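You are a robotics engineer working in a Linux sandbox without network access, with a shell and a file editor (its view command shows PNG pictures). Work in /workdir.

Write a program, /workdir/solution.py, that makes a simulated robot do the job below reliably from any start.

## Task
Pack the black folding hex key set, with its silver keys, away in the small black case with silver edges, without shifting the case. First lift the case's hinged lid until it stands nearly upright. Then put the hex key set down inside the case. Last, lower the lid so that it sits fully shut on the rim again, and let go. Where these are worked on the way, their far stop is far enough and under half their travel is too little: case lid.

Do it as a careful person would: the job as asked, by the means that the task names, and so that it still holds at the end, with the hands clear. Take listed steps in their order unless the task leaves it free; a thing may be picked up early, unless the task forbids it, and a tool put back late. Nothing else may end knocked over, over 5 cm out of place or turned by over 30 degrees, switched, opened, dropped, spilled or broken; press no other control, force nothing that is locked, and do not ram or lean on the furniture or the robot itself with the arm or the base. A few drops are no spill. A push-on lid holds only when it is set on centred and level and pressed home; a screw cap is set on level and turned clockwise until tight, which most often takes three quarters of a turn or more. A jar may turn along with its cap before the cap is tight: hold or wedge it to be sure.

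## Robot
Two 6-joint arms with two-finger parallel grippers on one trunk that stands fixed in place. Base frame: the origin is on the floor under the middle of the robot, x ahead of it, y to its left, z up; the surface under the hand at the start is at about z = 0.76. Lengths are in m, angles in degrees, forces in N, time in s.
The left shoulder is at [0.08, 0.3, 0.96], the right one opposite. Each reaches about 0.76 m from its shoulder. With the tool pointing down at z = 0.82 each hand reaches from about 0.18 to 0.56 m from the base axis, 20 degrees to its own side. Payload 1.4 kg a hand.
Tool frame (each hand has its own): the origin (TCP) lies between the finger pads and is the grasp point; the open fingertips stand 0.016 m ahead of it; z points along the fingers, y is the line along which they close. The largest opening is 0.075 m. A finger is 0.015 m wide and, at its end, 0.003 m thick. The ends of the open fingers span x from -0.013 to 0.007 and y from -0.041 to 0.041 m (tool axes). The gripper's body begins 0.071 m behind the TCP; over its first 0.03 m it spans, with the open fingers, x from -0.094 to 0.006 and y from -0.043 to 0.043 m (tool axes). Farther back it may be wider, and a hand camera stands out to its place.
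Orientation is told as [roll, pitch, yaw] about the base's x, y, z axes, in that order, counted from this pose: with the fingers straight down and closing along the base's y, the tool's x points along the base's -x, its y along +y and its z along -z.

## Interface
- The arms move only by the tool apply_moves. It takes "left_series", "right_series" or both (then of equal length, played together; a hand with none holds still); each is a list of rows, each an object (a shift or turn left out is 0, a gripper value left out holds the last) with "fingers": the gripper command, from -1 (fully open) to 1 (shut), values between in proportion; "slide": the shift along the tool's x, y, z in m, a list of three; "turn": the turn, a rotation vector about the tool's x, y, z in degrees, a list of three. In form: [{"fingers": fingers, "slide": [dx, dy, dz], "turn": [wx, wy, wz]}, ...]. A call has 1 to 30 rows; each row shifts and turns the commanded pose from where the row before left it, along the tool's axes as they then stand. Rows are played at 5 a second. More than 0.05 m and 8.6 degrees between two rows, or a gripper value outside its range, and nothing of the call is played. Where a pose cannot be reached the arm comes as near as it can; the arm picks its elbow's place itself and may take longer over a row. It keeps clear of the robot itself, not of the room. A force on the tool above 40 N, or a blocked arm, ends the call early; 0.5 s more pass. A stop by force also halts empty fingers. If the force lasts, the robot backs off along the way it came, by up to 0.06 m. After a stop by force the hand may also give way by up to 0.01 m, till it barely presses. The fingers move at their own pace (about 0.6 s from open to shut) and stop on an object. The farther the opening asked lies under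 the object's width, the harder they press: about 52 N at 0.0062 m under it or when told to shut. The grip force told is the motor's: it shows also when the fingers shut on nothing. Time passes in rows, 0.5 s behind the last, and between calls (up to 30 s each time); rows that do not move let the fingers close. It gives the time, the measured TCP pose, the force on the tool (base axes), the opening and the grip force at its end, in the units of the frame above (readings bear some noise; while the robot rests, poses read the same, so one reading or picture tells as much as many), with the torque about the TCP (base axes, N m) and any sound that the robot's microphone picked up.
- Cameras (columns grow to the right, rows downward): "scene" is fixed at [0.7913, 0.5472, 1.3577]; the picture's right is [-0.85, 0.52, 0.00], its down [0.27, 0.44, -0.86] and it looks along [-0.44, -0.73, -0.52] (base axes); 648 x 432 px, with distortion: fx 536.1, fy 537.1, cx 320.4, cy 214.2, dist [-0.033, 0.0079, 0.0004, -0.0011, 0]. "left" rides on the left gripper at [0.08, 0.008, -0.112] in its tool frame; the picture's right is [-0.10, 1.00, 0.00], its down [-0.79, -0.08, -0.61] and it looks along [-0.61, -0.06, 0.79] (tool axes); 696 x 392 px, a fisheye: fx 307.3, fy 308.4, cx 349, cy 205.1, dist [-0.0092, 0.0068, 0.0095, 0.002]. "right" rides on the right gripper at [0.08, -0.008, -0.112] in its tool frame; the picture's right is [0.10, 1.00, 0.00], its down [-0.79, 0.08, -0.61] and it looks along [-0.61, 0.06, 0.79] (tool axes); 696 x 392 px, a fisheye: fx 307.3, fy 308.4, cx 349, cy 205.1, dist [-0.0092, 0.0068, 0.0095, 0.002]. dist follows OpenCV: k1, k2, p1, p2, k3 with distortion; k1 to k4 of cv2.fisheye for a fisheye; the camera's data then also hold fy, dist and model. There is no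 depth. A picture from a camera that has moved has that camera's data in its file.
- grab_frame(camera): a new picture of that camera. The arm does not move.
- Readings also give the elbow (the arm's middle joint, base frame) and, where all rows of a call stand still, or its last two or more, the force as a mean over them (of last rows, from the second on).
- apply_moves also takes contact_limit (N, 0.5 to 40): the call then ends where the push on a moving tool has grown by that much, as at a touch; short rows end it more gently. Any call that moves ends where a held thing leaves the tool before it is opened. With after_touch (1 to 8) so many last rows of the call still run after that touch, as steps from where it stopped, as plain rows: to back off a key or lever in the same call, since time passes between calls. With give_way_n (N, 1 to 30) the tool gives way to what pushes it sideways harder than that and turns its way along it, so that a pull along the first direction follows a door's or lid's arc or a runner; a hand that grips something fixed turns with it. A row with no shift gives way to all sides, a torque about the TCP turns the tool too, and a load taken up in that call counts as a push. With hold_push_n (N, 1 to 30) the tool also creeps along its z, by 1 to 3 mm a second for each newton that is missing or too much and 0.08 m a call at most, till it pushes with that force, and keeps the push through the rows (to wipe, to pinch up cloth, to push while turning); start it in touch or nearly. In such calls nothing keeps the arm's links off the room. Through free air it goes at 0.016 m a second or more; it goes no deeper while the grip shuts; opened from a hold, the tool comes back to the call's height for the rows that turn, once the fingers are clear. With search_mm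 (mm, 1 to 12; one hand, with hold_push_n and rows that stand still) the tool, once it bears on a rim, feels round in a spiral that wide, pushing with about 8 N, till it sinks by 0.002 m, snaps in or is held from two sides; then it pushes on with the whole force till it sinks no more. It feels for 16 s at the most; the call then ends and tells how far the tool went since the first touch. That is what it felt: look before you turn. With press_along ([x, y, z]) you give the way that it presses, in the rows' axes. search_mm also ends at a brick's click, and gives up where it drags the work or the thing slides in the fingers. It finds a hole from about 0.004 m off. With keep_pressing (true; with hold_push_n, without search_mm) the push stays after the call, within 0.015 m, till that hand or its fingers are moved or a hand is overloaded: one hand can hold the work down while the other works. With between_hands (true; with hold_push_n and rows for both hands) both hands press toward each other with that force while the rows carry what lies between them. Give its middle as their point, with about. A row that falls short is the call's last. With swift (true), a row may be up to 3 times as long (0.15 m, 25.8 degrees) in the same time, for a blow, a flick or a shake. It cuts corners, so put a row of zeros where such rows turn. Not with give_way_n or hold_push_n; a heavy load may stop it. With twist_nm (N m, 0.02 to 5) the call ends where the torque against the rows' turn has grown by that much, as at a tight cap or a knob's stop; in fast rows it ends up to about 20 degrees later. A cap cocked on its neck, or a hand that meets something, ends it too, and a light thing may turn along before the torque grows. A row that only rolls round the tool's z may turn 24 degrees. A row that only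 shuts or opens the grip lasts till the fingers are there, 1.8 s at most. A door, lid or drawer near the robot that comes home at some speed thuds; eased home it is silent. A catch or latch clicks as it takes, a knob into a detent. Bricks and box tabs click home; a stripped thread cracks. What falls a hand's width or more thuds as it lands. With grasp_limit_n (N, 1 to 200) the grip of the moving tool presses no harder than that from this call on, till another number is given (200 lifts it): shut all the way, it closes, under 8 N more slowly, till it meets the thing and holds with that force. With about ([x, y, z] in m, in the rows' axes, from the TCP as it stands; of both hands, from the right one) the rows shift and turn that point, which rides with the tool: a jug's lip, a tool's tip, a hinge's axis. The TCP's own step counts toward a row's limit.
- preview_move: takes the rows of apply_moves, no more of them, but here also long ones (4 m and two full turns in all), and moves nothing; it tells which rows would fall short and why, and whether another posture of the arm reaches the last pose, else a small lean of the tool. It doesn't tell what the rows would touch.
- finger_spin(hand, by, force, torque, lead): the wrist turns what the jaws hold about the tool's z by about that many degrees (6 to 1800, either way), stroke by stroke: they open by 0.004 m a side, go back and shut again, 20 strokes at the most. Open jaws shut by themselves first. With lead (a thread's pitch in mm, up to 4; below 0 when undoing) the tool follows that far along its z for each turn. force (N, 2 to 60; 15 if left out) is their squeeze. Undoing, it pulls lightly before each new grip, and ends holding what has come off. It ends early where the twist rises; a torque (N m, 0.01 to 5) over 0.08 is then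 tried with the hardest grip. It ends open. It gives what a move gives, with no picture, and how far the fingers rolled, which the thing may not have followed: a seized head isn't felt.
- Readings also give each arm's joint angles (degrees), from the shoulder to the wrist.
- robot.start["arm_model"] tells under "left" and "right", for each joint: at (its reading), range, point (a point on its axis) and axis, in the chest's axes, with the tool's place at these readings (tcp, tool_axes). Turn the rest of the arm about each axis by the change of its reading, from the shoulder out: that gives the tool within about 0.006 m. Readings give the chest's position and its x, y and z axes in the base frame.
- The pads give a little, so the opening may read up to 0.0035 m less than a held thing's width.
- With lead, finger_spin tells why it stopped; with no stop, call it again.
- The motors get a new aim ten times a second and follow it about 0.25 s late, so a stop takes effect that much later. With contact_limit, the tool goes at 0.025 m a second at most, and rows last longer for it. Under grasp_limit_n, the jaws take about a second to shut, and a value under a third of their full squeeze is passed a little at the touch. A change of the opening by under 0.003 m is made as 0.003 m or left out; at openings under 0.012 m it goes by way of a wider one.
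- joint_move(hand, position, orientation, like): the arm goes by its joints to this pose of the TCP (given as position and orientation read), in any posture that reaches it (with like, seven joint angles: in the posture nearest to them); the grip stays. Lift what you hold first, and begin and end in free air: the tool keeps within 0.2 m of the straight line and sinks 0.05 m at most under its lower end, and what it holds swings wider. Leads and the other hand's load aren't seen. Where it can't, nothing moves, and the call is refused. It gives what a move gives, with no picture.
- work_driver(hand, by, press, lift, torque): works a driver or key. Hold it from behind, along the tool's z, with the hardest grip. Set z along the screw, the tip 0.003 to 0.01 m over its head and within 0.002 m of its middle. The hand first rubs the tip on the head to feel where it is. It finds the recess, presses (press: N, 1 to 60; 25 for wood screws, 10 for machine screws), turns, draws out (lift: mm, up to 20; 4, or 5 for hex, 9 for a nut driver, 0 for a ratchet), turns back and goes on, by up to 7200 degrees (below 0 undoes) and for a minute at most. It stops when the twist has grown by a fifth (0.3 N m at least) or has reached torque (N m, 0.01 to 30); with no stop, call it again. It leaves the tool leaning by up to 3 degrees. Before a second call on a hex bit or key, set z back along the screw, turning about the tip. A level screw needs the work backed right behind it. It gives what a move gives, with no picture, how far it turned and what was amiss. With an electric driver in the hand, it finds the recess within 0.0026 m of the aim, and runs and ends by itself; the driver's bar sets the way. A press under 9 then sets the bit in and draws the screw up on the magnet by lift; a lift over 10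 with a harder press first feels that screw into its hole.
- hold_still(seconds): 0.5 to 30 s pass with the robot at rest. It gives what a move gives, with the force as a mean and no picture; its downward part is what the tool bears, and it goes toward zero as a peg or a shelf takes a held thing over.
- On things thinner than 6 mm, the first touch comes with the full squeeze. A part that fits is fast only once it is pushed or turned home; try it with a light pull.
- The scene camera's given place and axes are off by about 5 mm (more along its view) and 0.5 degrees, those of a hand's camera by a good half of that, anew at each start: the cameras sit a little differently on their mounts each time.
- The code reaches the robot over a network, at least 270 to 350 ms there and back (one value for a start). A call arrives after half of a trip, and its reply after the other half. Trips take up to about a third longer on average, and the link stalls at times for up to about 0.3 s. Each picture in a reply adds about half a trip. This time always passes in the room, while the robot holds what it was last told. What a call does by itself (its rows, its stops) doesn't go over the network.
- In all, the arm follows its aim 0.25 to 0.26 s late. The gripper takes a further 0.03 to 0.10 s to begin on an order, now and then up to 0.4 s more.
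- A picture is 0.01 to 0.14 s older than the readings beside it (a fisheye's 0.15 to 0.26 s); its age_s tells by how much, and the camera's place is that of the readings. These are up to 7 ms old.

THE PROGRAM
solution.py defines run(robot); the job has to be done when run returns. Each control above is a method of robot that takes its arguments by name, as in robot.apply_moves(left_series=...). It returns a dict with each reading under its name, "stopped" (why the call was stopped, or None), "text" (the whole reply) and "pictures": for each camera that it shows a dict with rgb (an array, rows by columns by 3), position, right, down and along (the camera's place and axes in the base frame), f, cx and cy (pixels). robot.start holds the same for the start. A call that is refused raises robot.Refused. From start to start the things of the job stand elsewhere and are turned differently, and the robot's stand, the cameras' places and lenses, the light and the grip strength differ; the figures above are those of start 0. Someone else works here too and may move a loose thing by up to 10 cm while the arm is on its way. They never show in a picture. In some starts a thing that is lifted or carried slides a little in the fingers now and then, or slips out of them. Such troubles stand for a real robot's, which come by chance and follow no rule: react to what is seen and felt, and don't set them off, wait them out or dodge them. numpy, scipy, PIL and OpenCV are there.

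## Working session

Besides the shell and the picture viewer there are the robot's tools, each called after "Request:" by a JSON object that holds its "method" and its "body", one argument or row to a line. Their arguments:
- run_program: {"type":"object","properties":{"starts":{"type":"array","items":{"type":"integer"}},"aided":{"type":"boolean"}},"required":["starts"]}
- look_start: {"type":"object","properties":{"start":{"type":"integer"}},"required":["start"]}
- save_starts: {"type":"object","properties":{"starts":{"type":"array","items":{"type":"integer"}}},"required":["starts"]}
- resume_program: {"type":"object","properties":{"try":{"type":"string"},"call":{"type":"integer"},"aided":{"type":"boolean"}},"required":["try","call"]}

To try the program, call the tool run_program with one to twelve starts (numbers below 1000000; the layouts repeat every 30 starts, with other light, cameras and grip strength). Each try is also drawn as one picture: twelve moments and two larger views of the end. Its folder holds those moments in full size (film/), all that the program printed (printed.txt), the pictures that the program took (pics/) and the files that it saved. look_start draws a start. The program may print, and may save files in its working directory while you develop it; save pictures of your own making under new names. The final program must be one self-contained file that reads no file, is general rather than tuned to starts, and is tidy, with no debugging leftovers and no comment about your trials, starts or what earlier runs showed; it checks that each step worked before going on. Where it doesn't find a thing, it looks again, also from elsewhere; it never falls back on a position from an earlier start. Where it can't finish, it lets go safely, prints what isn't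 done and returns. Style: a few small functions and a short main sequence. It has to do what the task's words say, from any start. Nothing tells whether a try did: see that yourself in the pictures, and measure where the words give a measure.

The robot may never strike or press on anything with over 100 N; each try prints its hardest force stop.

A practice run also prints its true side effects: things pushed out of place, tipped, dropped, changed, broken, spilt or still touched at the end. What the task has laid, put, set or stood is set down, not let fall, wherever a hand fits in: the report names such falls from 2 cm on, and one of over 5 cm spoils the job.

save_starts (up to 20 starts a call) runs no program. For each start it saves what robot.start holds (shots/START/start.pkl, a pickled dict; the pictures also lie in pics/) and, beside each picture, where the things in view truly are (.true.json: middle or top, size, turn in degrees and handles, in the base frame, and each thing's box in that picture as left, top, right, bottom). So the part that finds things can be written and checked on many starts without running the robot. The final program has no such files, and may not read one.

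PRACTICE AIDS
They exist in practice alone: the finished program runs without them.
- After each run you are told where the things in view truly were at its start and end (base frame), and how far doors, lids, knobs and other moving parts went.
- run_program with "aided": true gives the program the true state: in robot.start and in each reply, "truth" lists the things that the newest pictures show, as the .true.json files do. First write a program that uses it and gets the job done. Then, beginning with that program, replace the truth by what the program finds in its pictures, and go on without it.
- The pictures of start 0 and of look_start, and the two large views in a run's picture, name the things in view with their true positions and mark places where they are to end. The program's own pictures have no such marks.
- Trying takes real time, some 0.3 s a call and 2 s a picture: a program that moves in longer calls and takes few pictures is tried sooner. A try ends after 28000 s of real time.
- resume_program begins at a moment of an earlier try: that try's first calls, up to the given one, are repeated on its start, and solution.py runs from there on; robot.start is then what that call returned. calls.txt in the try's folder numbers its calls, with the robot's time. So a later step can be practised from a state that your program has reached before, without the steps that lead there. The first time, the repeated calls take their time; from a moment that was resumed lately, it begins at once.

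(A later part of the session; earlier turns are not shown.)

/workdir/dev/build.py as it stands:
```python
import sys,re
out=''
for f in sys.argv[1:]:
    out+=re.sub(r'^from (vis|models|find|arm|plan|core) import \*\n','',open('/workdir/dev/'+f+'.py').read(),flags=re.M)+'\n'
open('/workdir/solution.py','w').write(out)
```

View /workdir/viz/a.png

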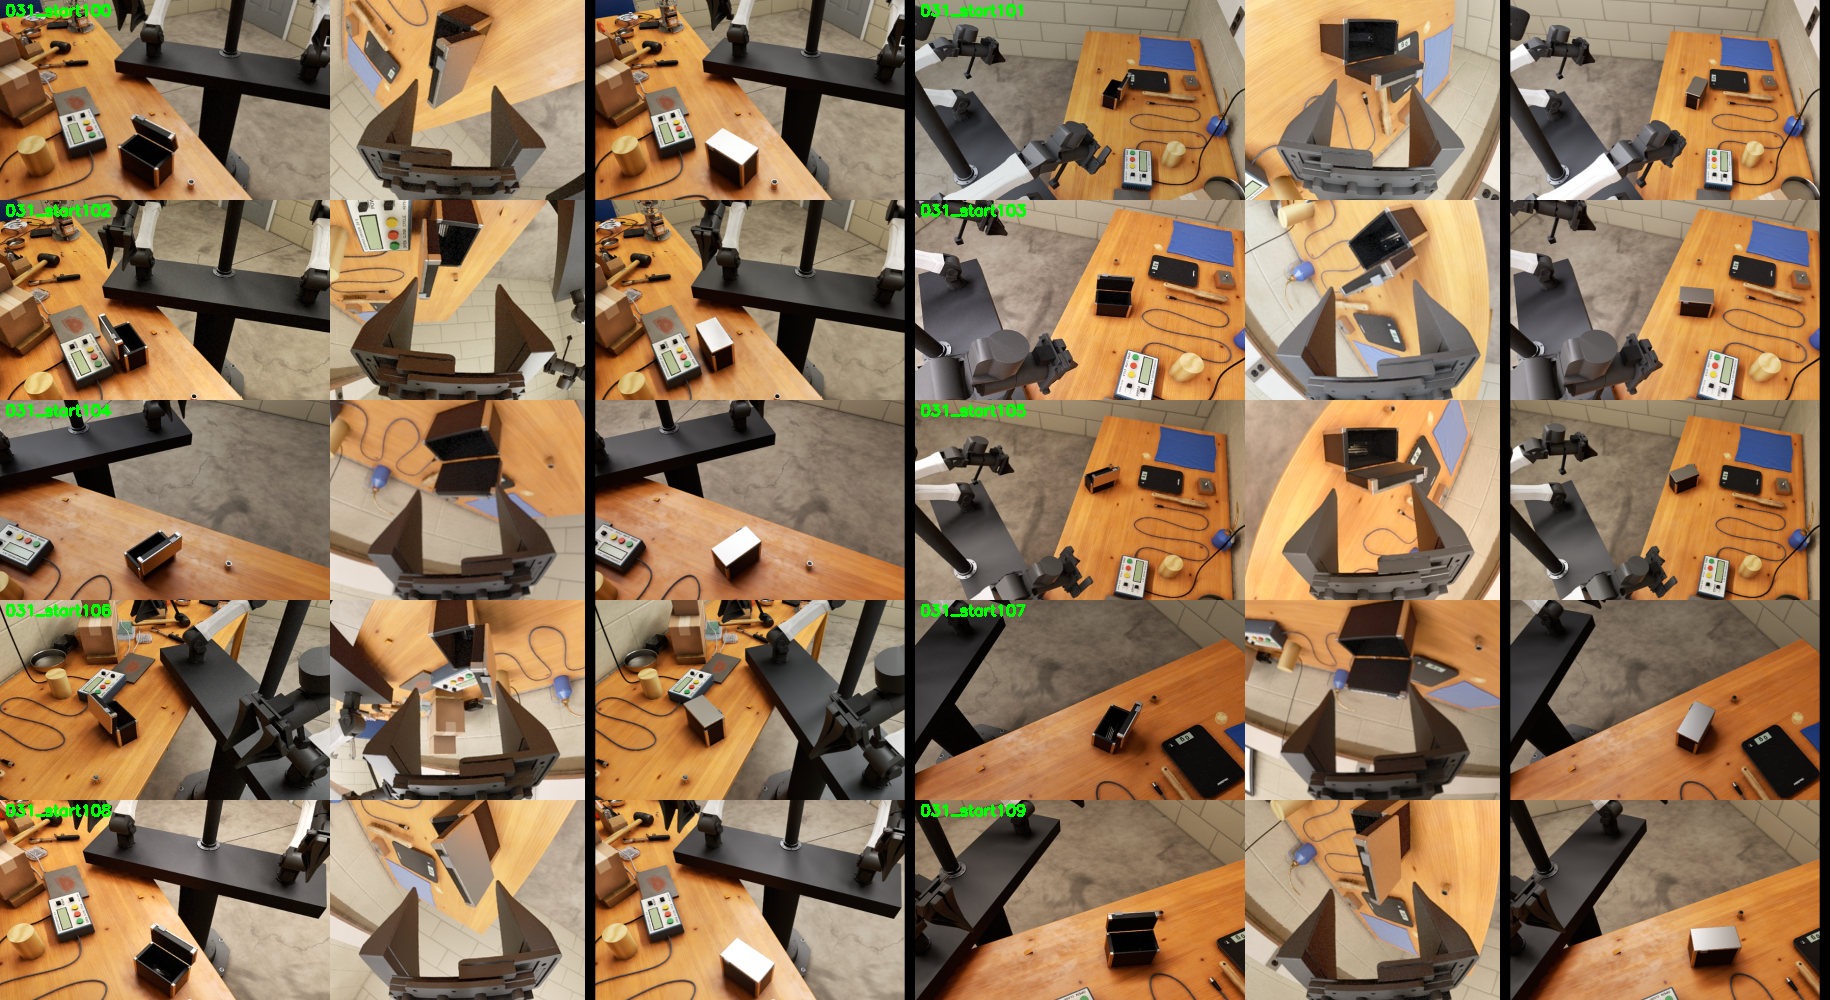

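```bash
cd /workdir && mkdir -p dev/old/031 && cp dev/p?.py dev/old/031/ && cp solution.py dev/old/031/final.py && python3 dev/build.py p1 p2 p3 p4 d1 && cat dev/rs.py dev/lg.sh && python3 dev/rs.py runs/030* runs/029* runs/028*
```

```text
# short summary of runs: strokes, messages, placing and end
import sys,re,subprocess
for f in sys.argv[1:]:
    s=subprocess.run(['python3','/workdir/dev/sl.py',f],capture_output=True,text=True).stdout.strip().split('\n')
    print(s[0],'|'.join(x.strip() for x in s[1:-1]));L=open(f+'/log.txt').read().split('\n');pl=''
    for i,l in enumerate(L):
        if 'placing' in l: pl=l
        if re.search('SAY (?!opening|shutting)|REFUSED|TEXT|regrasp',l): print('   ',l[:130])
        if 'grip 0.039' in l:
            b=re.search('lid .*',L[i-1]);a=re.search('lid .*',l);print('   ',pl,'\n       before',b and b[0],'\n       after ',a and a[0])
    print('   ',s[-1])
#!/bin/bash
# lg.sh run from to [keep case]
if [ -z "$4" ]; then F='s/lid [0-9-]* case \[[^]]*\] y[0-9-]*//'; else F='s/ hex \[.*//'; fi
grep -v "search" $1/log.txt | awk -F'[][]' -v a=$2 -v b=$3 '$2>=a && $2<=b' | sed "$F" | cut -c1-${W:-150}
== runs/030_start58 5 draw l p-59 s0.2 g86 -0->55 d[-5.  2.] y-1 z0 [the held thing left the tool]|35 lift r p8 s0.1 g86 55->87 d[0. 0.] y0 z0|151 push l p38 s-0.0 g-3 88->-0 d[-0.  1.] y0 z0
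    [61] regrasp 19.0 left [-31.6 -46.0 0.5 11.7 12.4 -205.5 -295.7 -51.8]
    [140] placing [3.6 -46.8 6.0 -14.9 -3.7] low 21 mid [-14.9 -3.7 61.8] 
       before lid 87 case [-5.1 1.6 0.0] y-1 hex [-14.0 -1.7 61.0] y3 t48 
       after  lid 88 case [-5.1 1.6 0.0] y-1 hex [-8.4 -1.0 15.0] y7 t0
    [190] end lid -0 case [-5.3 3.0 0.0] y-1 hex [-9.0 -1.8 15.0] y7 t0
== runs/030_start73 5 pinch r p51 s0.0 g47 -0->23 d[-0.  1.] y0 z0 [the held thing left the tool]|27 lift r p9 s0.2 g86 23->87 d[0. 0.] y0 z0|120 push l p29 s0.2 g-3 88->-0 d[-2. -1.] y-1 z0
    [108] placing [3.1 -8.6 6.4 -7.6 3.2] low 55 mid [-7.6 3.2 73.2] 
       before lid 88 case [-0.5 0.9 0.0] y0 hex [-10.6 4.3 73.0] y4 t13 
       after  lid 88 case [0.4 1.4 0.0] y1 hex [-9.7 7.2 16.0] y-5 t1
    [162] end lid -0 case [-4.6 2.0 0.0] y-2 hex [-10.1 6.7 15.0] y-4 t0
== runs/030_start82 5 pinch l p50 s0.0 g47 -0->46 d[-1. -0.] y-1 z0 [the arm fell short]|36 lift l p12 s0.1 g86 46->87 d[0. 0.] y0 z0|129 push r p50 s0.1 g-3 88->-0 d[-0. -1.] y0 z1
    [35] REFUSED joint_move it found no way there; nothing moved
    [36] TEXT ['left hand out of reach, approached as far as the arm can: row 1 (row 1: the arm would meet the other arm; short by 0.0
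    [118] placing [181.2 -8.7 -7.6 -0.2 1.1] low 46 mid [-0.2 1.1 63.9] 
       before lid 87 case [-1.4 -0.3 0.0] y-1 hex [-1.6 3.2 56.0] y179 t4 
       after  lid 88 case [-1.9 -1.2 0.0] y-2 hex [-0.7 5.0 15.0] y-178 t0
    [168] end lid -0 case [-1.5 -2.6 0.0] y-1 hex [-0.6 5.0 15.0] y-179 t0
== runs/030_start84 5 hook l p17 s0.0 g47 -0->47 d[-0.  2.] y-2 z0|35 lift l p11 s0.1 g86 47->88 d[0. 0.] y0 z0|122 push r p32 s0.0 g-3 88->-0 d[0. 0.] y0 z0
    [112] placing [5.1 -12.9 23.4 -1.6 2.1] low 41 mid [-1.6 2.1 65.4] 
       before lid 88 case [-0.2 2.0 0.0] y-2 hex [0.9 1.1 64.0] y6 t24 
       after  lid 87 case [-0.1 1.0 0.0] y-2 hex [-2.6 4.7 15.0] y0 t0
    [162] end lid -0 case [-0.1 1.0 0.0] y-2 hex [-2.6 4.7 15.0] y0 t0
== runs/030_start87 9 draw r p-52 s0.3 g86 -0->71 d[2. 4.] y-1 z0 [the held thing left the tool]|42 lift l p3 s-0.1 g86 71->86 d[0. 0.] y0 z0|125 push r p49 s-0.0 g-3 87->-0 d[0. 0.] y0 z0
    [116] placing [172.3 -48.0 -7.0 10.6 0.2] low 13 mid [10.6 0.2 54.6] 
       before lid 87 case [2.2 3.5 0.0] y-1 hex [11.3 -1.4 57.0] y171 t47 
       after  lid 87 case [2.2 3.5 0.0] y-1 hex [3.5 12.0 20.0] y174 t90
    [168] end lid -0 case [2.2 3.5 0.0] y-1 hex [3.5 12.0 20.0] y174 t90
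== runs/030_start89 5 pinch r p-22 s0.0 g47 -0->46 d[-2. -1.] y-1 z0|35 lift r p14 s0.1 g86 46->88 d[-1.  1.] y0 z0|122 push l p44 s-0.0 g-3 88->88 d[0. 0.] y0 z0 [the case was not clearly seen from close]|134 push l p51 s-0.0 g-3 88->-0 d[0. 0.] y0 z0 [the case was not where it had been]|178 push r p86 s-0.0 g-3 -0->-0 d[0. 0.] y0 z0
    [113] placing [7.4 35.0 12.3 2.2 3.5] low 15 mid [2.2 3.5 51.9] 
       before lid 88 case [-2.2 -0.4 0.0] y-1 hex [0.5 4.2 52.0] y8 t37 
       after  lid 88 case [-1.6 -1.2 0.0] y-1 hex [-14.2 11.7 15.0] y7 t0
    [205] end lid -0 case [-1.6 -1.2 0.0] y-1 hex [-14.2 11.7 15.0] y7 t0
== runs/029_start62 5 draw r p-57 s0.3 g86 -0->65 d[1. 2.] y0 z0 [the held thing left the tool] [the held thing left the tool]|37 lift r p3 s0.0 g86 71->87 d[-1.  1.] y0 z0|123 push l p37 s0.0 g-3 88->-0 d[0. 0.] y0 z0
    [113] placing [3.3 -43.4 8.7 -12.2 0.7] low 24 mid [-12.2 0.7 63.8] 
       before lid 88 case [-0.6 3.6 0.0] y0 hex [-12.0 1.1 64.0] y4 t46 
       after  lid 88 case [0.1 2.8 0.0] y0 hex [10.3 12.4 15.0] y4 t0
    [164] end lid -0 case [0.1 2.8 0.0] y0 hex [10.3 12.4 15.0] y4 t0
== runs/029_start67 5 pinch r p50 s-0.3 g47 -0->26 d[-1.  1.] y0 z0 [the held thing left the tool]|28 lift r p10 s0.0 g86 26->87 d[0. 0.] y0 z0|122 push l p11 s0.1 g-3 87->-0 d[-1. -1.] y0 z0
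    [112] placing [171.5 50.0 -30.3 -15.4 -2.3] low 22 mid [-15.4 -2.3 67.4] 
       before lid 87 case [-0.8 0.6 0.0] y0 hex [-19.0 -2.3 72.0] y174 t52 
       after  lid 87 case [-0.8 0.6 0.0] y0 hex [10.2 -1.2 15.0] y172 t0
    [166] end lid -0 case [-1.4 -0.2 0.0] y0 hex [10.2 -1.2 15.0] y172 t0
== runs/029_start73 5 pinch r p51 s0.0 g47 -0->-0 d[-56.  62.] y1 z0 [the case was not clearly seen from close]|17 pinch r p51 s-0.0 g47 -0->45 d[0. 0.] y0 z0|49 lift r p13 s0.1 g86 45->88 d[-0.  1.] y0 z0
    [77] regrasp 34.9 left [-2.0 -28.7 0.1 -0.6 3.3 -234.6 -199.3 40.5]
    [80] SAY putting the hex key set in: the hex key set is out of reach
    [82] regrasp 34.2 left [-0.3 -30.5 0.2 -0.9 -1.8 -197.6 -230.2 14.0]
    [85] SAY putting the hex key set in: the hex key set is out of reach
    [87] regrasp 35.4 left [-2.1 -27.9 0.3 -3.3 -0.3 -229.7 -202.6 40.2]
    [90] SAY putting the hex key set in: the hex key set is out of reach
    [92] regrasp 33.8 left [0.9 -32.9 0.3 -2.4 -0.6 -188.6 -237.9 12.5]
    [95] SAY putting the hex key set in: the hex key set is out of reach
    [97] regrasp 33.6 left [8.9 -29.7 0.6 -3.7 -1.5 -187.1 -239.0 13.1]
    [100] SAY putting the hex key set in: the hex key set is out of reach
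    [102] regrasp 34.1 left [-4.2 -32.3 0.6 -2.8 0.3 -190.6 -236.7 14.1]
    [105] SAY putting the hex key set in: the hex key set is out of reach
    [107] regrasp 33.6 left [-34.4 -26.2 0.3 -1.3 -21.3 -229.5 -200.9 -132.9]
    [110] SAY putting the hex key set in: the hex key set is out of reach
    [112] regrasp 34.4 left [-2.0 -34.2 0.7 -2.2 1.1 -229.9 -202.2 39.2]
    [115] SAY putting the hex key set in: the hex key set is out of reach
    [117] regrasp 35.2 left [4.6 -27.7 0.8 -0.8 0.8 -231.1 -201.0 39.8]
    [120] SAY putting the hex key set in: the hex key set is out of reach
    [122] regrasp 34.3 left [-0.6 -33.5 0.8 -2.7 0.6 -188.2 -237.5 12.6]
    [125] SAY putting the hex key set in: the hex key set is out of reach
    [127] regrasp 34.4 left [6.7 -32.5 0.1 -2.2 3.7 -231.2 -201.1 -138.2]
    [130] SAY putting the hex key set in: the hex key set is out of reach
    [132] regrasp 34.1 left [-19.4 -34.7 0.2 -3.9 0.7 -179.1 -248.1 12.2]
    [135] SAY putting the hex key set in: the hex key set is out of reach
    [137] regrasp 33.3 left [-9.0 -36.7 0.0 -2.6 0.5 -176.6 -253.6 10.6]
    [140] SAY putting the hex key set in: the hex key set is out of reach
    [142] regrasp 33.7 left [-1.9 -28.9 1.0 -1.9 -0.3 -233.9 -198.0 -137.5]
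    [145] SAY putting the hex key set in: the hex key set is out of reach
    [147] regrasp 34.5 left [-15.5 -23.6 0.6 1.0 -0.3 -224.9 -206.5 46.0]
    [150] SAY putting the hex key set in: the hex key set is out of reach
    [152] regrasp 33.7 left [9.3 -34.0 0.2 0.1 0.6 -226.5 -205.9 -141.2]
    [155] SAY putting the hex key set in: the hex key set is out of reach
    [157] regrasp 36.0 left [-19.2 -27.8 0.7 -1.3 1.1 -226.7 -208.3 39.8]
    [160] SAY putting the hex key set in: the hex key set is out of reach
    [162] regrasp 33.6 left [2.0 -31.2 0.1 -3.1 -1.1 -184.9 -244.7 10.7]
    [165] SAY putting the hex key set in: the hex key set is out of reach
    [167] regrasp 34.4 left [-2.5 -23.4 0.5 -2.7 0.7 -221.3 -210.8 41.1]
    [170] SAY putting the hex key set in: the hex key set is out of reach
    [172] regrasp 35.2 left [-12.0 -35.0 0.0 -1.4 0.4 -183.7 -244.4 12.6]
    [175] SAY putting the hex key set in: the hex key set is out of reach
    [177] regrasp 33.7 left [7.4 -33.1 0.1 -1.3 0.4 -184.7 -243.8 11.6]
    [180] SAY putting the hex key set in: the hex key set is out of reach
    [182] regrasp 33.8 left [-8.0 -23.7 0.6 -3.5 1.4 -225.2 -209.6 38.8]
    [185] SAY putting the hex key set in: the hex key set is out of reach
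    [187] regrasp 33.9 left [3.7 -35.0 1.0 -1.3 -0.3 -225.9 -209.3 -143.1]
    [190] SAY putting the hex key set in: the hex key set is out of reach
    [192] regrasp 33.7 left [15.2 -28.2 0.5 -2.2 -0.8 -220.4 -214.7 -143.7]
    [195] SAY putting the hex key set in: the hex key set is out of reach
    [197] regrasp 34.8 left [-13.2 -26.8 0.8 -3.2 1.2 -193.6 -235.4 14.4]
    [200] SAY putting the hex key set in: the hex key set is out of reach
    [202] regrasp 34.7 left [-1.1 -34.4 0.5 -3.7 1.8 -203.5 -231.5 -120.1]
    [205] SAY putting the hex key set in: the hex key set is out of reach
    [207] regrasp 34.1 left [7.1 -34.6 0.5 1.3 0.3 -224.6 -209.5 41.2]
    [210] SAY putting the hex key set in: the hex key set is out of reach
    [212] regrasp 34.6 left [-15.7 -19.0 0.6 -3.3 -1.4 -219.1 -215.5 -146.4]
    [215] SAY putting the hex key set in: the hex key set is out of reach
    [217] regrasp 33.2 left [6.6 -33.0 0.7 -2.4 1.3 -179.3 -250.1 10.5]
    [220] SAY putting the hex key set in: the hex key set is out of reach
    [222] regrasp 33.7 left [7.3 -33.1 0.5 -4.3 -0.5 -194.3 -234.7 16.3]
    [225] SAY putting the hex key set in: the hex key set is out of reach
    [226] SAY not done: putting the hex key set in, shutting the lid
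    [226] end lid 88 case [-56.2 63.4 0.0] y1 hex [-0.2 78.8 10.0] y11 t0
== runs/029_start74 9 pinch l p50 s-0.0 g47 -0->45 d[-1.  0.] y0 z0|39 lift r p13 s-0.0 g86 45->88 d[0. 0.] y0 z1|131 push l p25 s-0.3 g-3 88->-0 d[0. 0.] y0 z0
    [121] placing [0.5 5.6 20.3 -8.3 4.1] low 52 mid [-8.3 4.1 70.2] 
       before lid 88 case [-0.9 0.3 0.0] y0 hex [-5.6 5.1 73.0] y2 t23 
       after  lid 88 case [-0.9 0.3 0.0] y0 hex [-8.2 0.7 15.0] y-6 t0
    [174] end lid -0 case [-0.9 0.3 0.0] y0 hex [-8.2 0.7 15.0] y-6 t0
== runs/029_start76 13 pinch r p47 s0.0 g47 -0->44 d[-0. -1.] y0 z0|45 lift l p11 s0.0 g86 44->84 d[0. 0.] y0 z1|142 push l p36 s0.3 g-3 88->-0 d[0. 0.] y0 z0
    [104] SAY putting the hex key set in: the case was not where it had been
    [133] placing [-0.7 -39.8 10.2 -4.2 -0.8] low 18 mid [-4.2 -0.8 56.5] 
       before lid 84 case [-43.4 61.5 0.0] y-11 hex [-2.1 -0.7 54.0] y-1 t41 
       after  lid 88 case [-44.0 59.6 0.0] y-10 hex [9.5 -10.6 15.0] y6 t0
    [183] end lid -0 case [-44.0 59.6 0.0] y-10 hex [10.4 -10.8 15.0] y6 t0
== runs/029_start78 5 draw l p-45 s0.4 g86 -0->78 d[3. 5.] y-1 z0 [the held thing left the tool]|38 lift r p12 s0.2 g86 78->88 d[0. 0.] y0 z0|120 push l p44 s0.0 g-3 88->-0 d[0. 0.] y0 z0
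    [109] placing [184.3 9.3 -6.5 -3.2 0.6] low 53 mid [-3.2 0.6 71.3] 
       before lid 88 case [2.6 5.0 0.0] y-1 hex [-8.6 3.4 69.0] y-175 t10 
       after  lid 88 case [3.2 6.3 0.0] y-1 hex [-7.7 6.9 16.0] y-174 t1
    [162] end lid -0 case [2.3 6.0 0.0] y-2 hex [-7.2 8.0 15.0] y-174 t0
== runs/029_start79 5 draw l p-56 s0.3 g86 -0->-0 d[0. 0.] y0 z0 [the case was not clearly seen from close]|16 draw l p-54 s0.3 g86 -0->-0 d[0. 0.] y0 z0 [the case was not clearly seen from close]|28 draw l p-55 s0.3 g86 -0->75 d[-3.  1.] y1 z0 [the held thing left the tool]|65 lift r p25 s-0.0 g86 75->88 d[0. 0.] y0 z0|146 push l p42 s0.0 g-3 88->-0 d[0. 0.] y0 z0
    [137] placing [1.4 -34.2 6.9 -8.7 -0.2] low 23 mid [-8.7 -0.2 58.7] 
       before lid 88 case [-2.6 1.4 0.0] y1 hex [-7.1 1.6 58.0] y1 t36 
       after  lid 88 case [-2.2 2.3 0.0] y1 hex [-0.3 3.6 16.0] y-1 t1
    [186] end lid -0 case [-3.5 1.9 0.0] y-1 hex [-0.4 3.6 15.0] y0 t0
== runs/029_start81 5 pinch l p50 s-0.0 g47 -0->43 d[-1.  1.] y-1 z0|36 lift l p12 s0.1 g86 43->88 d[0. 0.] y0 z0|120 push r p44 s0.1 g-3 88->-0 d[-1. -1.] y0 z0
    [111] placing [188.5 -50.0 -16.5 14.5 2.9] low 6 mid [14.5 2.9 50.3] 
       before lid 88 case [-0.8 0.6 0.0] y-1 hex [13.0 4.0 49.0] y-172 t51 
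       after  lid 88 case [-0.8 0.6 0.0] y-1 hex [-0.8 5.6 15.0] y-175 t0
    [162] end lid -0 case [-1.4 -0.2 0.0] y-1 hex [-0.2 6.4 15.0] y-175 t0
== runs/028_start58 5 draw l p-62 s0.3 g86 -0->51 d[-3.  2.] y-2 z0 [the held thing left the tool]|34 lift r p-7 s0.0 g86 51->88 d[0. 0.] y0 z0|233 push l p41 s-0.0 g-3 88->-0 d[0. 0.] y0 z0
    [40] REFUSED joint_move it found no way there; nothing moved
    [62] regrasp 21.9 left [-33.7 -45.6 0.3 12.0 13.6 -186.8 -331.5 -67.8]
    [84] SAY putting the hex key set in: the fingers did not shut on the hex key set as it was seen
    [89] regrasp 25.2 left [-34.8 -45.5 0.2 12.0 19.1 -200.4 -274.1 -74.9]
    [109] SAY putting the hex key set in: stopped in row 6 (left hand): the held thing left the tool; the commanded pose is now the me
    [119] regrasp 20.0 left [-35.0 -45.6 0.1 11.4 5.7 -217.8 -306.1 -54.0]
    [167] SAY putting the hex key set in: stopped in row 6 (right hand): the held thing left the tool; the commanded pose is now the m
    [221] placing [0.4 -50.0 4.5 -17.5 -2.7] low 16 mid [-17.5 -2.7 57.9] 
       before lid 88 case [-3.1 2.5 0.0] y-2 hex [-20.4 -2.2 57.0] y2 t48 
       after  lid 88 case [-3.1 2.5 0.0] y-2 hex [-4.8 3.6 16.0] y4 t0
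    [272] end lid -0 case [-3.1 2.5 0.0] y-2 hex [-4.8 3.6 15.0] y4 t0
== runs/028_start60 5 pinch l p60 s-0.1 g47 -0->23 d[0. 1.] y-1 z0 [the held thing left the tool]|28 lift l p3 s0.0 g86 23->86 d[0. 0.] y0 z0|124 push r p10 s0.4 g-3 88->-0 d[ 0. -1.] y1 z0
    [113] placing [-3.3 -20.3 12.6 8.7 4.2] low 28 mid [8.7 4.2 55.6] 
       before lid 86 case [0.0 1.4 0.0] y-1 hex [11.9 6.6 49.0] y-5 t30 
       after  lid 88 case [0.0 1.4 0.0] y0 hex [13.4 9.2 15.0] y-4 t0
    [167] end lid -0 case [0.0 1.4 0.0] y1 hex [14.3 9.7 15.0] y-3 t0
== runs/028_start62 5 draw r p-62 s0.2 g86 -0->78 d[-1.  4.] y0 z0 [the held thing left the tool]|38 lift r p-2 s0.0 g86 78->51 d[-1. -1.] y0 z11|64 lift r p-6 s0.1 g86 51->88 d[0. 0.] y0 z0|152 push l p37 s0.0 g-3 88->-0 d[0. 0.] y0 z0
    [46] REFUSED joint_move it found no way there; nothing moved
    [71] REFUSED joint_move it found no way there; nothing moved
    [142] placing [0.8 -50.0 5.0 -16.8 -3.9] low 15 mid [-16.8 -3.9 57.3] 
       before lid 88 case [1.4 -1.5 0.0] y1 hex [-15.7 -2.0 56.0] y1 t50 
       after  lid 88 case [1.4 -0.0 0.0] y1 hex [-2.8 0.1 16.0] y-1 t1
    [193] end lid -0 case [1.4 -1.5 0.0] y1 hex [-2.8 1.6 15.0] y-1 t0
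== runs/028_start65 9 pinch r p-21 s0.0 g47 -0->50 d[-2. -2.] y0 z0|37 lift r p15 s0.1 g86 50->87 d[0. 0.] y0 z0|124 push l p47 s0.0 g-3 88->-0 d[0. 0.] y0 z0
    [114] placing [175.2 46.2 -9.5 -11.4 2.0] low 4 mid [-11.4 2.0 45.4] 
       before lid 87 case [-2.4 -2.0 0.0] y0 hex [-13.1 3.5 50.0] y178 t35 
       after  lid 88 case [-2.4 -2.0 0.0] y1 hex [-5.1 6.9 15.0] y172 t0
    [163] end lid -0 case [-4.2 -6.8 0.0] y0 hex [-5.2 6.8 15.0] y171 t0
== runs/028_start66 5 pinch l p60 s0.0 g47 -0->44 d[ 0. -1.] y1 z0 [the held thing left the tool]|30 lift l p1 s-0.0 g86 44->86 d[0. 0.] y0 z0|120 push r p34 s0.0 g-3 88->-0 d[0. 0.] y0 z0
    [37] REFUSED joint_move it found no way there; nothing moved
    [112] placing [173.1 32.9 -11.1 0.0 2.6] low 13 mid [0.0 2.6 48.8] 
       before lid 86 case [0.1 -1.4 0.0] y1 hex [1.3 1.5 48.0] y174 t35 
       after  lid 88 case [-0.6 -2.2 0.0] y0 hex [8.8 5.6 15.0] y178 t0
    [164] end lid -0 case [-0.6 -2.2 0.0] y1 hex [8.9 5.4 15.0] y177 t0
== runs/028_start88 5 draw l p-63 s0.2 g86 -0->59 d[-7.  1.] y-1 z0 [the held thing left the tool]|36 lift r p-6 s0.1 g86 59->88 d[0. 0.] y0 z0|151 push l p42 s0.0 g-3 88->-0 d[-1.  1.] y0 z0
    [42] REFUSED joint_move it found no way there; nothing moved
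    [63] regrasp 33.7 left [-31.4 -45.2 0.4 10.3 22.7 -153.5 -386.3 -36.4]
    [141] placing [7.3 -45.3 2.4 -13.6 -4.1] low 23 mid [-13.6 -4.1 62.4] 
       before lid 88 case [-6.6 1.4 0.0] y-1 hex [-13.9 -3.1 63.0] y6 t47 
       after  lid 88 case [-6.6 1.4 0.0] y-1 hex [-5.1 12.9 20.0] y2 t90
    [190] end lid -0 case [-7.3 2.1 0.0] y-1 hex [-4.4 12.3 20.0] y1 t90
```

Request:
{"method": "run_program", "body": {
  "starts": [100,101,106],
  "aided": true
}}

```text
start 100: the program ran to its end; ended at 359 s after 164 calls; force stops 0; side effects: none; picture: runs/032_start100/film.png
truly, at the start (base frame, m): case lid middle [0.606, -0.124, 0.861], turned to -0.0 degrees (shut 0.0, open 88.0); folding hex key set middle [0.474, -0.072, 0.77], turned -57.0 degrees; instrument case middle [0.606, -0.124, 0.805], turned 71.0 degrees; mode switch middle [0.491, -0.386, 0.823], slid to 0.0 (shut 0.0, open 0.016); cycle key middle [0.518, -0.356, 0.82], slid to -0.0 (shut 0.0, open 0.003); close key middle [0.541, -0.333, 0.82], slid to -0.0 (shut 0.0, open 0.003); printed wedge middle [0.347, -0.204, 0.764], turned -135.0 degrees; open key middle [0.564, -0.31, 0.82], slid to -0.0 (shut 0.0, open 0.003); driver power switch middle [0.52, -0.416, 0.823], slid to 0.0 (shut 0.0, open 0.016); claw driver middle [0.537, -0.368, 0.788], turned -135.0 degrees; steel base plate middle [0.39, -0.491, 0.766], turned -135.0 degrees; thickest hex key middle [0.47, -0.079, 0.779], turned to 3.8 degrees (shut 0.0, open 180.0); thick hex key middle [0.477, -0.079, 0.781], turned to 9.0 degrees (shut 0.0, open 180.0); thin hex key middle [0.484, -0.079, 0.782], turned to 13.0 degrees (shut 0.0, open 180.0); thinnest hex key middle [0.489, -0.08, 0.782],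 turned to 17.0 degrees (shut 0.0, open 180.0); wooden test cylinder middle [0.689, -0.414, 0.815], turned -135.0 degrees
truly, at the end (base frame, m): case lid middle [0.602, -0.125, 0.861], turned to -0.0 degrees (shut 0.0, open 88.0); instrument case middle [0.602, -0.124, 0.805], turned 70.0 degrees; printed wedge middle [0.347, -0.204, 0.764], turned -135.0 degrees; mode switch middle [0.491, -0.386, 0.823], slid to 0.0 (shut 0.0, open 0.016); cycle key middle [0.518, -0.356, 0.82], slid to -0.0 (shut 0.0, open 0.003); close key middle [0.541, -0.333, 0.82], slid to -0.0 (shut 0.0, open 0.003); driver power switch middle [0.52, -0.416, 0.823], slid to 0.0 (shut 0.0, open 0.016); open key middle [0.564, -0.31, 0.82], slid to -0.0 (shut 0.0, open 0.003); steel base plate middle [0.39, -0.491, 0.766], turned -135.0 degrees; claw driver middle [0.537, -0.368, 0.788], turned -135.0 degrees
truly, parts that move: case lid turns from 0 (shut) to 88 (open) degrees: -0 at the start, -0 to 88 on the way, -0 at the end; mode switch slides from 0 (shut) to 16 (open) mm: 0 at the start, 0 to 0 on the way, 0 at the end; cycle key slides from 0 (shut) to 3 (open) mm: -0 at the start, -0 to -0 on the way, -0 at the end; close key slides from 0 (shut) to 3 (open) mm: -0 at the start, -0 to -0 on the way, -0 at the end; open key slides from 0 (shut) to 3 (open) mm: -0 at the start, -0 to -0 on the way, -0 at the end; driver power switch slides from 0 (shut) to 16 (open) mm: 0 at the start, 0 to 0 on the way, 0 at the end; thickest hex key turns from 0 (shut) to 180 (open) degrees: 3.8 at the start, -0 to 3.8 on the way, -0 at the end; thick hex key turns from 0 (shut) to 180 (open) degrees: 9 at the start, 6.6 to 9 on the way, 6.6 at the end

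start 101: the program ran to its end; ended at 401 s after 209 calls; force stops 0; side effects: none; picture: runs/032_start101/film.png
truly, at the start (base frame, m): case lid middle [0.708, 0.055, 0.861], turned to -0.0 degrees (shut 0.0, open 88.0); folding hex key set middle [0.53, 0.107, 0.77], turned -9.0 degrees; instrument case middle [0.708, 0.054, 0.805], turned -146.0 degrees; mode switch middle [0.455, -0.351, 0.823], slid to 0.0 (shut 0.0, open 0.016); cycle key middle [0.482, -0.321, 0.82], slid to -0.0 (shut 0.0, open 0.003); close key middle [0.506, -0.298, 0.82], slid to -0.0 (shut 0.0, open 0.003); driver power switch middle [0.485, -0.38, 0.823], slid to 0.0 (shut 0.0, open 0.016); claw driver middle [0.502, -0.332, 0.788], turned -135.0 degrees; open key middle [0.529, -0.274, 0.82], slid to -0.0 (shut 0.0, open 0.003); printed wedge middle [0.312, -0.169, 0.764], turned -135.0 degrees; steel base plate middle [0.354, -0.456, 0.766], turned -135.0 degrees; thinnest hex key middle [0.546, 0.113, 0.782], turned to 17.0 degrees (shut 0.0, open 180.0); thin hex key middle [0.541, 0.11, 0.782], turned to 13.0 degrees (shut 0.0, open 180.0); thick hex key middle [0.537, 0.105, 0.781], turned to 9.0 degrees (shut 0.0, open 180.0); thickest hex key middle [0.532, 0.099, 0.779], turned to 3.8 degrees (shut 0.0, open 180.0); wooden test cylinder middle [0.654, -0.378, 0.815], turned -135.0 degrees
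truly, at the end (base frame, m): case lid middle [0.722, 0.048, 0.861], turned to -0.0 degrees (shut 0.0, open 88.0); folding hex key set middle [0.722, 0.041, 0.78], turned 28.0 degrees; instrument case middle [0.722, 0.047, 0.805], turned -158.0 degrees; mode switch middle [0.455, -0.351, 0.823], slid to 0.0 (shut 0.0, open 0.016); cycle key middle [0.482, -0.321, 0.82], slid to -0.0 (shut 0.0, open 0.003); driver power switch middle [0.485, -0.38, 0.823], slid to 0.0 (shut 0.0, open 0.016); close key middle [0.506, -0.298, 0.82], slid to -0.0 (shut 0.0, open 0.003); printed wedge middle [0.312, -0.169, 0.764], turned -135.0 degrees; open key middle [0.529, -0.274, 0.82], slid to -0.0 (shut 0.0, open 0.003); steel base plate middle [0.354, -0.456, 0.766], turned -135.0 degrees; claw driver middle [0.502, -0.332, 0.788], turned -135.0 degrees; plain carton middle [0.413, -0.694, 1.02], turned -107.0 degrees; wooden test cylinder middle [0.654, -0.378, 0.815], turned -135.0 degrees; supply carton middle [0.423, -0.689, 0.894], turned -107.0 degrees; flat mailer middle [0.439, -0.612, 0.781], turned -107.0 degrees
truly, parts that move: case lid turns from 0 (shut) to 88 (open) degrees: -0 at the start, -0 to 88 on the way, -0 at the end; mode switch slides from 0 (shut) to 16 (open) mm: 0 at the start, 0 to 0 on the way, 0 at the end; cycle key slides from 0 (shut) to 3 (open) mm: -0 at the start, -0 to -0 on the way, -0 at the end; close key slides from 0 (shut) to 3 (open) mm: -0 at the start, -0 to -0 on the way, -0 at the end; driver power switch slides from 0 (shut) to 16 (open) mm: 0 at the start, 0 to 0 on the way, 0 at the end; open key slides from 0 (shut) to 3 (open) mm: -0 at the start, -0 to -0 on the way, -0 at the end; thinnest hex key turns from 0 (shut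) to 180 (open) degrees: 17 at the start, 16.7 to 17 on the way, 16.7 at the end; thin hex key turns from 0 (shut) to 180 (open) degrees: 13 at the start, 12.5 to 13 on the way, 12.5 at the end

start 106: the program ran to its end; ended at 361 s after 180 calls; force stops 0; side effects: none; picture: runs/032_start106/film.png
truly, at the start (base frame, m): case lid middle [0.442, -0.029, 0.861], turned to -0.0 degrees (shut 0.0, open 88.0); folding hex key set middle [0.308, -0.088, 0.77], turned -167.0 degrees; instrument case middle [0.442, -0.029, 0.805], turned -71.0 degrees; cycle key middle [0.412, -0.321, 0.82], slid to -0.0 (shut 0.0, open 0.003); close key middle [0.435, -0.298, 0.82], slid to -0.0 (shut 0.0, open 0.003); mode switch middle [0.385, -0.351, 0.823], slid to 0.0 (shut 0.0, open 0.016); open key middle [0.458, -0.274, 0.82], slid to -0.0 (shut 0.0, open 0.003); driver power switch middle [0.414, -0.38, 0.823], slid to 0.0 (shut 0.0, open 0.016); claw driver middle [0.431, -0.332, 0.788], turned -135.0 degrees; wooden test cylinder middle [0.583, -0.378, 0.815], turned -135.0 degrees; steel base plate middle [0.284, -0.456, 0.766], turned -135.0 degrees; printed wedge middle [0.241, -0.169, 0.764], turned -135.0 degrees; thinnest hex key middle [0.295, -0.1, 0.782], turned to 17.0 degrees (shut 0.0, open 180.0); thin hex key middle [0.298, -0.095, 0.782], turned to 13.0 degrees (shut 0.0, open 180.0); thick hex key middle [0.3, -0.089, 0.781], turned to 9.0 degrees (shut 0.0, open 180.0); thickest hex key middle [0.302, -0.082, 0.779], turned to 3.8 degrees (shut 0.0, open 180.0)
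truly, at the end (base frame, m): case lid middle [0.44, -0.029, 0.861], turned to -0.0 degrees (shut 0.0, open 88.0); instrument case middle [0.441, -0.03, 0.805], turned -70.0 degrees; mode switch middle [0.385, -0.351, 0.823], slid to 0.0 (shut 0.0, open 0.016); cycle key middle [0.412, -0.321, 0.82], slid to -0.0 (shut 0.0, open 0.003); driver power switch middle [0.414, -0.38, 0.823], slid to 0.0 (shut 0.0, open 0.016); close key middle [0.435, -0.298, 0.82], slid to -0.0 (shut 0.0, open 0.003); open key middle [0.458, -0.274, 0.82], slid to -0.0 (shut 0.0, open 0.003); claw driver middle [0.431, -0.332, 0.788], turned -135.0 degrees; printed wedge middle [0.241, -0.169, 0.764], turned -135.0 degrees; steel base plate middle [0.284, -0.456, 0.766], turned -135.0 degrees; plain carton middle [0.342, -0.694, 1.02], turned -107.0 degrees; wooden test cylinder middle [0.583, -0.378, 0.815], turned -135.0 degrees; driver mains cord middle [0.631, -0.451, 0.917]; supply carton middle [0.352, -0.689, 0.894], turned -107.0 degrees; flat mailer middle [0.368, -0.612, 0.781], turned -107.0 degrees
truly, parts that move: case lid turns from 0 (shut) to 88 (open) degrees: -0 at the start, -0 to 86 on the way, -0 at the end; cycle key slides from 0 (shut) to 3 (open) mm: -0 at the start, -0 to -0 on the way, -0 at the end; close key slides from 0 (shut) to 3 (open) mm: -0 at the start, -0 to -0 on the way, -0 at the end; mode switch slides from 0 (shut) to 16 (open) mm: 0 at the start, 0 to 0 on the way, 0 at the end; open key slides from 0 (shut) to 3 (open) mm: -0 at the start, -0 to -0 on the way, -0 at the end; driver power switch slides from 0 (shut) to 16 (open) mm: 0 at the start, 0 to 0 on the way, 0 at the end; thinnest hex key turns from 0 (shut) to 180 (open) degrees: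 17 at the start, 16.7 to 17 on the way, 16.7 at the end; thin hex key turns from 0 (shut) to 180 (open) degrees: 13 at the start, 12.5 to 13 on the way, 12.5 at the end
```

```bash
cd /workdir && python3 dev/rs.py runs/032* | cut -c1-420; dev/lg.sh runs/032_start101 0 100 k
```

```text
== runs/032_start100 9 draw r p-43 s0.4 g86 -0->76 d[-1.  4.] y-1 z0 [the held thing left the tool]|40 lift r p12 s-0.0 g86 76->88 d[0. 0.] y0 z0|124 push l p32 s0.0 g-3 88->-0 d[1. 0.] y0 z0
    [65] regrasp 16.5 right [3.6 -26.2 -0.9 0.2 0.4 -200.9 -248.0 144.4]
    [115] placing [5.5 -41.0 1.9 -5.7 -4.7] low 29 mid [-5.7 -4.7 66.6] 
       before lid 88 case [-1.3 3.8 0.0] y-1 hex [-2.2 0.3 70.0] y7 t40 
       after  lid 88 case [-1.6 4.7 1.0] y-1 hex [5.3 3.0 16.0] y3 t2
    [164] end lid -0 case [-1.3 3.8 0.0] y-1 hex [5.0 3.9 15.0] y2 t0
== runs/032_start101 5 pinch l p61 s-0.3 g47 -0->-0 d[-2.  5.] y-5 z0 [the held thing left the tool]|21 pinch l p60 s-0.3 g47 -0->-0 d[-7.  6.] y-6 z0 [the fingers missed the tab]|41 hook l p17 s-0.1 g47 -0->46 d[-0.  3.] y-2 z0|78 lift l p11 s0.1 g86 46->88 d[0. 0.] y0 z0|168 push r p18 s0.2 g-3 88->-0 d[ 2. -1.] y1 z0
    [155] placing [173.0 -45.0 -20.6 11.8 -3.6] low 29 mid [11.8 -3.6 71.6] 
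       before lid 88 case [-9.9 13.9 0.0] y-13 hex [13.8 -3.1 71.0] y172 t49 
       after  lid 88 case [-9.4 14.8 0.0] y-13 hex [3.1 5.2 20.0] y-174 t90
    [209] end lid -0 case [-7.7 13.6 0.0] y-12 hex [2.2 5.6 20.0] y-174 t90
== runs/032_start106 5 pinch r p47 s-0.0 g47 -0->28 d[-0. -1.] y1 z0 [the held thing left the tool]|29 lift l p15 s0.0 g86 28->86 d[0. 0.] y0 z1|137 push l p33 s0.1 g-3 86->-0 d[0. 0.] y0 z0
    [79] SAY putting the hex key set in: the fingers did not shut on the hex key set as it was seen
    [129] placing [-7.9 -50.0 18.4 -10.8 2.9] low 9 mid [-10.8 2.9 53.2] 
       before lid 86 case [-0.3 -0.9 0.0] y1 hex [-9.4 3.4 52.0] y-8 t51 
       after  lid 86 case [0.6 -1.3 0.0] y1 hex [14.2 9.7 15.0] y4 t0
    [180] end lid -0 case [0.6 -1.3 0.0] y1 hex [14.2 9.7 15.0] y4 t0
[5] plan pinch left 3.7 47.300000000000004 [5.8 61.0 0.0 -0.3 -1.0 0.0]
[5] l grip 0.075 {} -> 0.0751 lid -0 case [0.0 0.0 0.0] y0
[6] l travel [-16.0 53.0 34.0 39.0 -15.0 27.0] [0.2 -0.5 0.5 -0.3 0.3 -0.2] 
[8] l case 12 q0.95 [-6.1 -7.5 -0.8 0.0 -0.7 0.4 1.2 0.0] a0.0 lid -0 case [0.0 0.0 0.0] y0
[9] l grip 0.034 {} -> 0.0337 lid -0 case [0.0 0.0 0.0] y0
[10] l travel [-7.0 60.0 34.0 20.0 -38.0 24.0] [0.2 -0.7 0.2 0.6 0.4 0.3] 
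[11]   move [1.5 0.4 2.5] 33.7 [3.2 0.5 0.6] lid -0 case [0.0 0.0 0.0] y0
[13] l case 3 q0.85 [-1.1 -0.8 -0.9 0.0 -0.2 -0.4 -0.2 0.0] a0.0 lid -0 case [0.0 0.0 0.0] y0
[14]   move [-1.0 0.7 -2.2] 33.7 [-14.4 3.7 0.4] lid -0 case [0.0 0.0 0.0] y0
[16] l case 3 q0.82 [-0.4 -0.4 -0.6 0.0 -0.1 -0.1 -0.0 0.0] a0.0 lid -0 case [0.0 0.0 0.0] y0
[17]   move [1.2 -0.1 0.1] 33.7 [-9.2 1.3 0.6] lid -0 case [0.0 0.0 0.0] y0
[18]   move [0.7 1.6 2.8] 33.7 [8.3 -0.2 2.5] lid -0 case [-0.8 0.6 0.0] y-1
[19] l grip 0 {'force': 4.5} -> 0.02 lid -0 case [-0.8 4.2 0.0] y-3
[20] STOP stopped in row 9 (left hand): the held thing left the tool; the commanded pose is now the measured one
[20] SAY opening the lid: stopped in row 9 (left hand): the held thing left the tool; the commanded pose is now the measured one
[21]   move [1.2 -0.9 -0.8] 0.0 [10.2 -1.4 -0.8] lid -0 case [-2.5 5.3 0.0] y-5
[21] plan pinch left 3.5 47.300000000000004 [5.7 60.2 0.0 -0.3 -1.0 0.0]
[22] l grip 0.075 {} -> 0.0751 lid -0 case [-2.5 5.3 0.0] y-5
[25] l travel [-28.0 54.0 34.0 39.0 12.0 20.0] [-0.1 -0.9 0.1 -0.1 -0.4 0.2] 
[27] l case 12 q0.94 [8.5 1.0 0.1 -2.9 0.3 0.7 -0.2 -12.0] a-0.0 lid -0 case [-2.5 5.3 0.0] y-5
[28] l grip 0.034 {} -> 0.0344 lid -0 case [-2.5 5.3 0.0] y-5
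[31] l travel [-5.0 62.0 33.0 15.0 -42.0 24.0] [0.1 -0.9 1.1 -0.6 0.4 -0.3] 
[32]   move [-0.5 -0.3 -2.2] 34.4 [-13.8 1.4 -0.6] lid -0 case [-2.5 5.3 0.0] y-5
[34] l case 3 q0.83 [-1.6 -2.9 -1.7 0.0 -0.4 -0.2 -0.1 0.0] a-0.0 lid -0 case [-2.5 5.3 0.0] y-5
[35]   move [0.0 0.4 -0.4] 34.4 [-10.3 1.6 0.8] lid -0 case [-2.5 5.3 0.0] y-5
[37] l case 3 q0.83 [-0.5 -0.8 -0.9 0.0 -0.1 -0.1 -0.1 0.0] a-0.0 lid -0 case [-2.5 5.3 0.0] y-5
[38]   move [0.3 -0.3 1.6] 34.4 [-9.5 0.7 0.0] lid -0 case [-2.5 5.3 0.0] y-5
[39]   move [0.0 0.9 3.7] 34.4 [-10.5 2.6 1.1] lid -0 case [-3.3 5.8 0.0] y-5
[40] l grip 0 {'force': 4.5} -> 0.0 lid -0 case [-9.4 11.1 0.0] y-11
[40] SAY opening the lid: the fingers missed the tab
[41]   move [-1.2 0.1 -4.7] 0.0 [7.5 -0.2 0.1] lid -0 case [-9.4 11.1 0.0] y-11
[41] plan hook left 4.2 47.289707761097354 [2.2 17.1 -83.8 -0.1 1.0 0.0]
[42] l grip 0.075 {} -> 0.0747 lid -0 case [-9.4 11.1 0.0] y-11
[45] l travel [-14.0 43.0 63.0 16.0 -7.0 -92.0] [0.2 -0.8 -0.0 0.4 -0.3 0.1] 
[47] l case 12 q0.74 [9.0 4.4 0.3 -3.5 0.7 0.6 -0.6 2.7] a2.7 lid -0 case [-9.4 11.1 0.0] y-11
[48] l grip 0 {} -> 0.0 lid -0 case [-9.4 11.1 0.0] y-11
[51] l travel [-6.0 58.0 71.0 -39.0 -18.0 -78.0] [0.0 -0.9 0.0 0.2 0.4 -0.1] 
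[52]   move [-1.0 -0.6 -1.4] 0.0 [-5.9 1.1 2.9] lid -0 case [-9.4 11.1 0.0] y-11
[54] l case 3 q0.74 [4.0 -9.7 -1.6 -0.1 -0.4 -0.1 0.2 -1.6] a1.1 lid -0 case [-9.4 11.1 0.0] y-11
[55]   move [-0.3 -0.1 -2.5] 0.0 [-2.5 0.2 0.2] lid -0 case [-9.4 11.1 0.0] y-11
[57] l case 3 q0.81 [5.5 2.8 -1.0 -1.3 -0.1 1.0 -0.2 -0.4] a0.7 lid -0 case [-9.4 11.1 0.0] y-11
[59]   move [0.3 0.3 2.6] 0.0 [-1.0 0.4 2.3] lid -0 case [-9.4 11.1 0.0] y-11
[60]   move [-0.1 1.6 -1.7] 0.0 [-10.0 2.9 2.5] lid -0 case [-8.8 12.0 0.0] y-11
[61]   move [0.5 2.5 -5.2] 0.0 [6.5 -0.6 -1.9] lid 1 case [-8.8 12.0 0.0] y-11
[62]   move [-0.3 1.9 -5.9] 0.0 [5.5 -0.4 -3.6] lid 3 case [-8.8 12.0 0.0] y-11
[63]   move [-0.9 2.1 -6.2] 0.0 [1.2 0.7 -4.2] lid 4 case [-8.8 12.0 0.0] y-11
[64]   move [-0.3 1.4 -3.1] 0.0 [0.9 0.8 -2.7] lid 8 case [-9.6 12.5 0.0] y-12
[65]   move [0.3 -0.1 -0.1] 0.0 [-0.7 1.8 -2.7] lid 13 case [-9.6 12.5 0.0] y-12
[66]   move [0.2 -0.6 0.6] 0.0 [-0.7 0.5 -3.6] lid 20 case [-9.6 12.5 0.0] y-12
[67]   move [-0.7 -0.7 0.6] 0.0 [-0.5 1.5 -2.7] lid 27 case [-9.1 13.4 0.0] y-12
[68]   move [-0.8 -1.5 -0.7] 0.0 [-5.8 1.7 0.1] lid 33 case [-9.9 13.9 0.0] y-13
[69]   move [-1.2 -0.5 -2.0] 0.0 [-13.0 3.0 1.4] lid 38 case [-9.9 13.9 0.0] y-13
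[70]   move [-0.0 -1.7 4.6] 0.0 [-5.5 2.0 1.3] lid 46 case [-9.9 13.9 0.0] y-13
[71]   move [-0.3 -0.5 3.4] 0.0 [-10.4 2.5 2.0] lid 46 case [-9.9 13.9 0.0] y-13
[72]   move [1.7 0.6 5.8] 0.0 [-3.4 0.9 1.0] lid 46 case [-9.9 13.9 0.0] y-13
[73]   move [1.0 -3.1 1.9] 0.0 [7.7 -2.6 -1.7] lid 46 case [-9.9 13.9 0.0] y-13
[76] l travel [-15.0 41.0 57.0 23.0 -6.0 -89.0] [0.1 -0.8 0.2 -0.1 -0.2 0.3] 
[78] l case 12 q0.76 [-1.4 3.2 -0.6 -2.4 0.2 -0.1 -0.6 6.3] a46.3 lid 46 case [-9.9 13.9 0.0] y-13
[78] plan lift left 0.1 86.0 [-19.1 10.8 -77.4 0.1 1.0 9.0]
[79] l grip 0.075 {} -> 0.0747 lid 46 case [-9.9 13.9 0.0] y-13
[80] l travel [-11.0 44.0 53.0 25.0 -15.0 -78.0] [-0.2 -0.7 0.6 -0.4 0.5 -0.3] 
[82] l case 12 q0.80 [0.3 0.1 -1.7 -0.1 -0.2 0.1 0.1 -8.6] a46.4 lid 46 case [-9.9 13.9 0.0] y-13
[83] l grip 0 {} -> 0.0 lid 46 case [-9.9 13.9 0.0] y-13
[86] l travel [-7.0 60.0 59.0 -30.0 -37.0 -69.0] [-0.1 -1.1 0.7 0.5 0.3 -0.2] 
[87]   move [0.8 0.6 -1.8] 0.0 [-3.3 0.5 0.3] lid 46 case [-9.9 13.9 0.0] y-13
[89] l case 3 q0.76 [0.8 -6.7 -0.6 0.1 -0.2 0.1 0.9 -0.4] a46.0 lid 46 case [-9.9 13.9 0.0] y-13
[90]   move [-1.5 -0.1 0.2] 0.0 [-7.5 1.2 2.0] lid 46 case [-9.9 13.9 0.0] y-13
[92] l case 3 q0.80 [-0.1 -0.6 -0.1 -0.1 0.1 0.2 0.1 0.1] a46.1 lid 46 case [-9.9 13.9 0.0] y-13
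[93]   move [-0.1 -0.2 -0.9] 0.0 [-3.7 0.9 1.6] lid 46 case [-9.9 13.9 0.0] y-13
[94]   move [-0.0 1.0 -1.5] 0.0 [-8.6 2.5 1.7] lid 46 case [-9.9 13.9 0.0] y-13
[95]   move [-0.1 2.7 -5.6] 0.0 [-15.3 4.1 3.2] lid 47 case [-9.4 14.8 0.0] y-13
[96]   move [2.5 0.4 5.4] 0.0 [-4.5 0.7 0.7] lid 58 case [-9.9 13.9 0.0] y-13
[97]   move [0.1 2.0 -0.4] 0.0 [-5.5 1.2 2.0] lid 63 case [-9.9 13.9 0.0] y-13
[98]   move [-0.4 0.7 -0.7] 0.0 [-9.5 2.3 1.4] lid 66 case [-9.4 14.8 0.0] y-13
[99]   move [0.2 -1.4 -1.5] 0.0 [-8.9 2.9 1.7] lid 74 case [-9.9 13.9 0.0] y-13
[100]   move [-0.1 0.9 -0.8] 0.0 [-9.4 2.4 1.9] lid 79 case [-9.9 13.9 0.0] y-13
```

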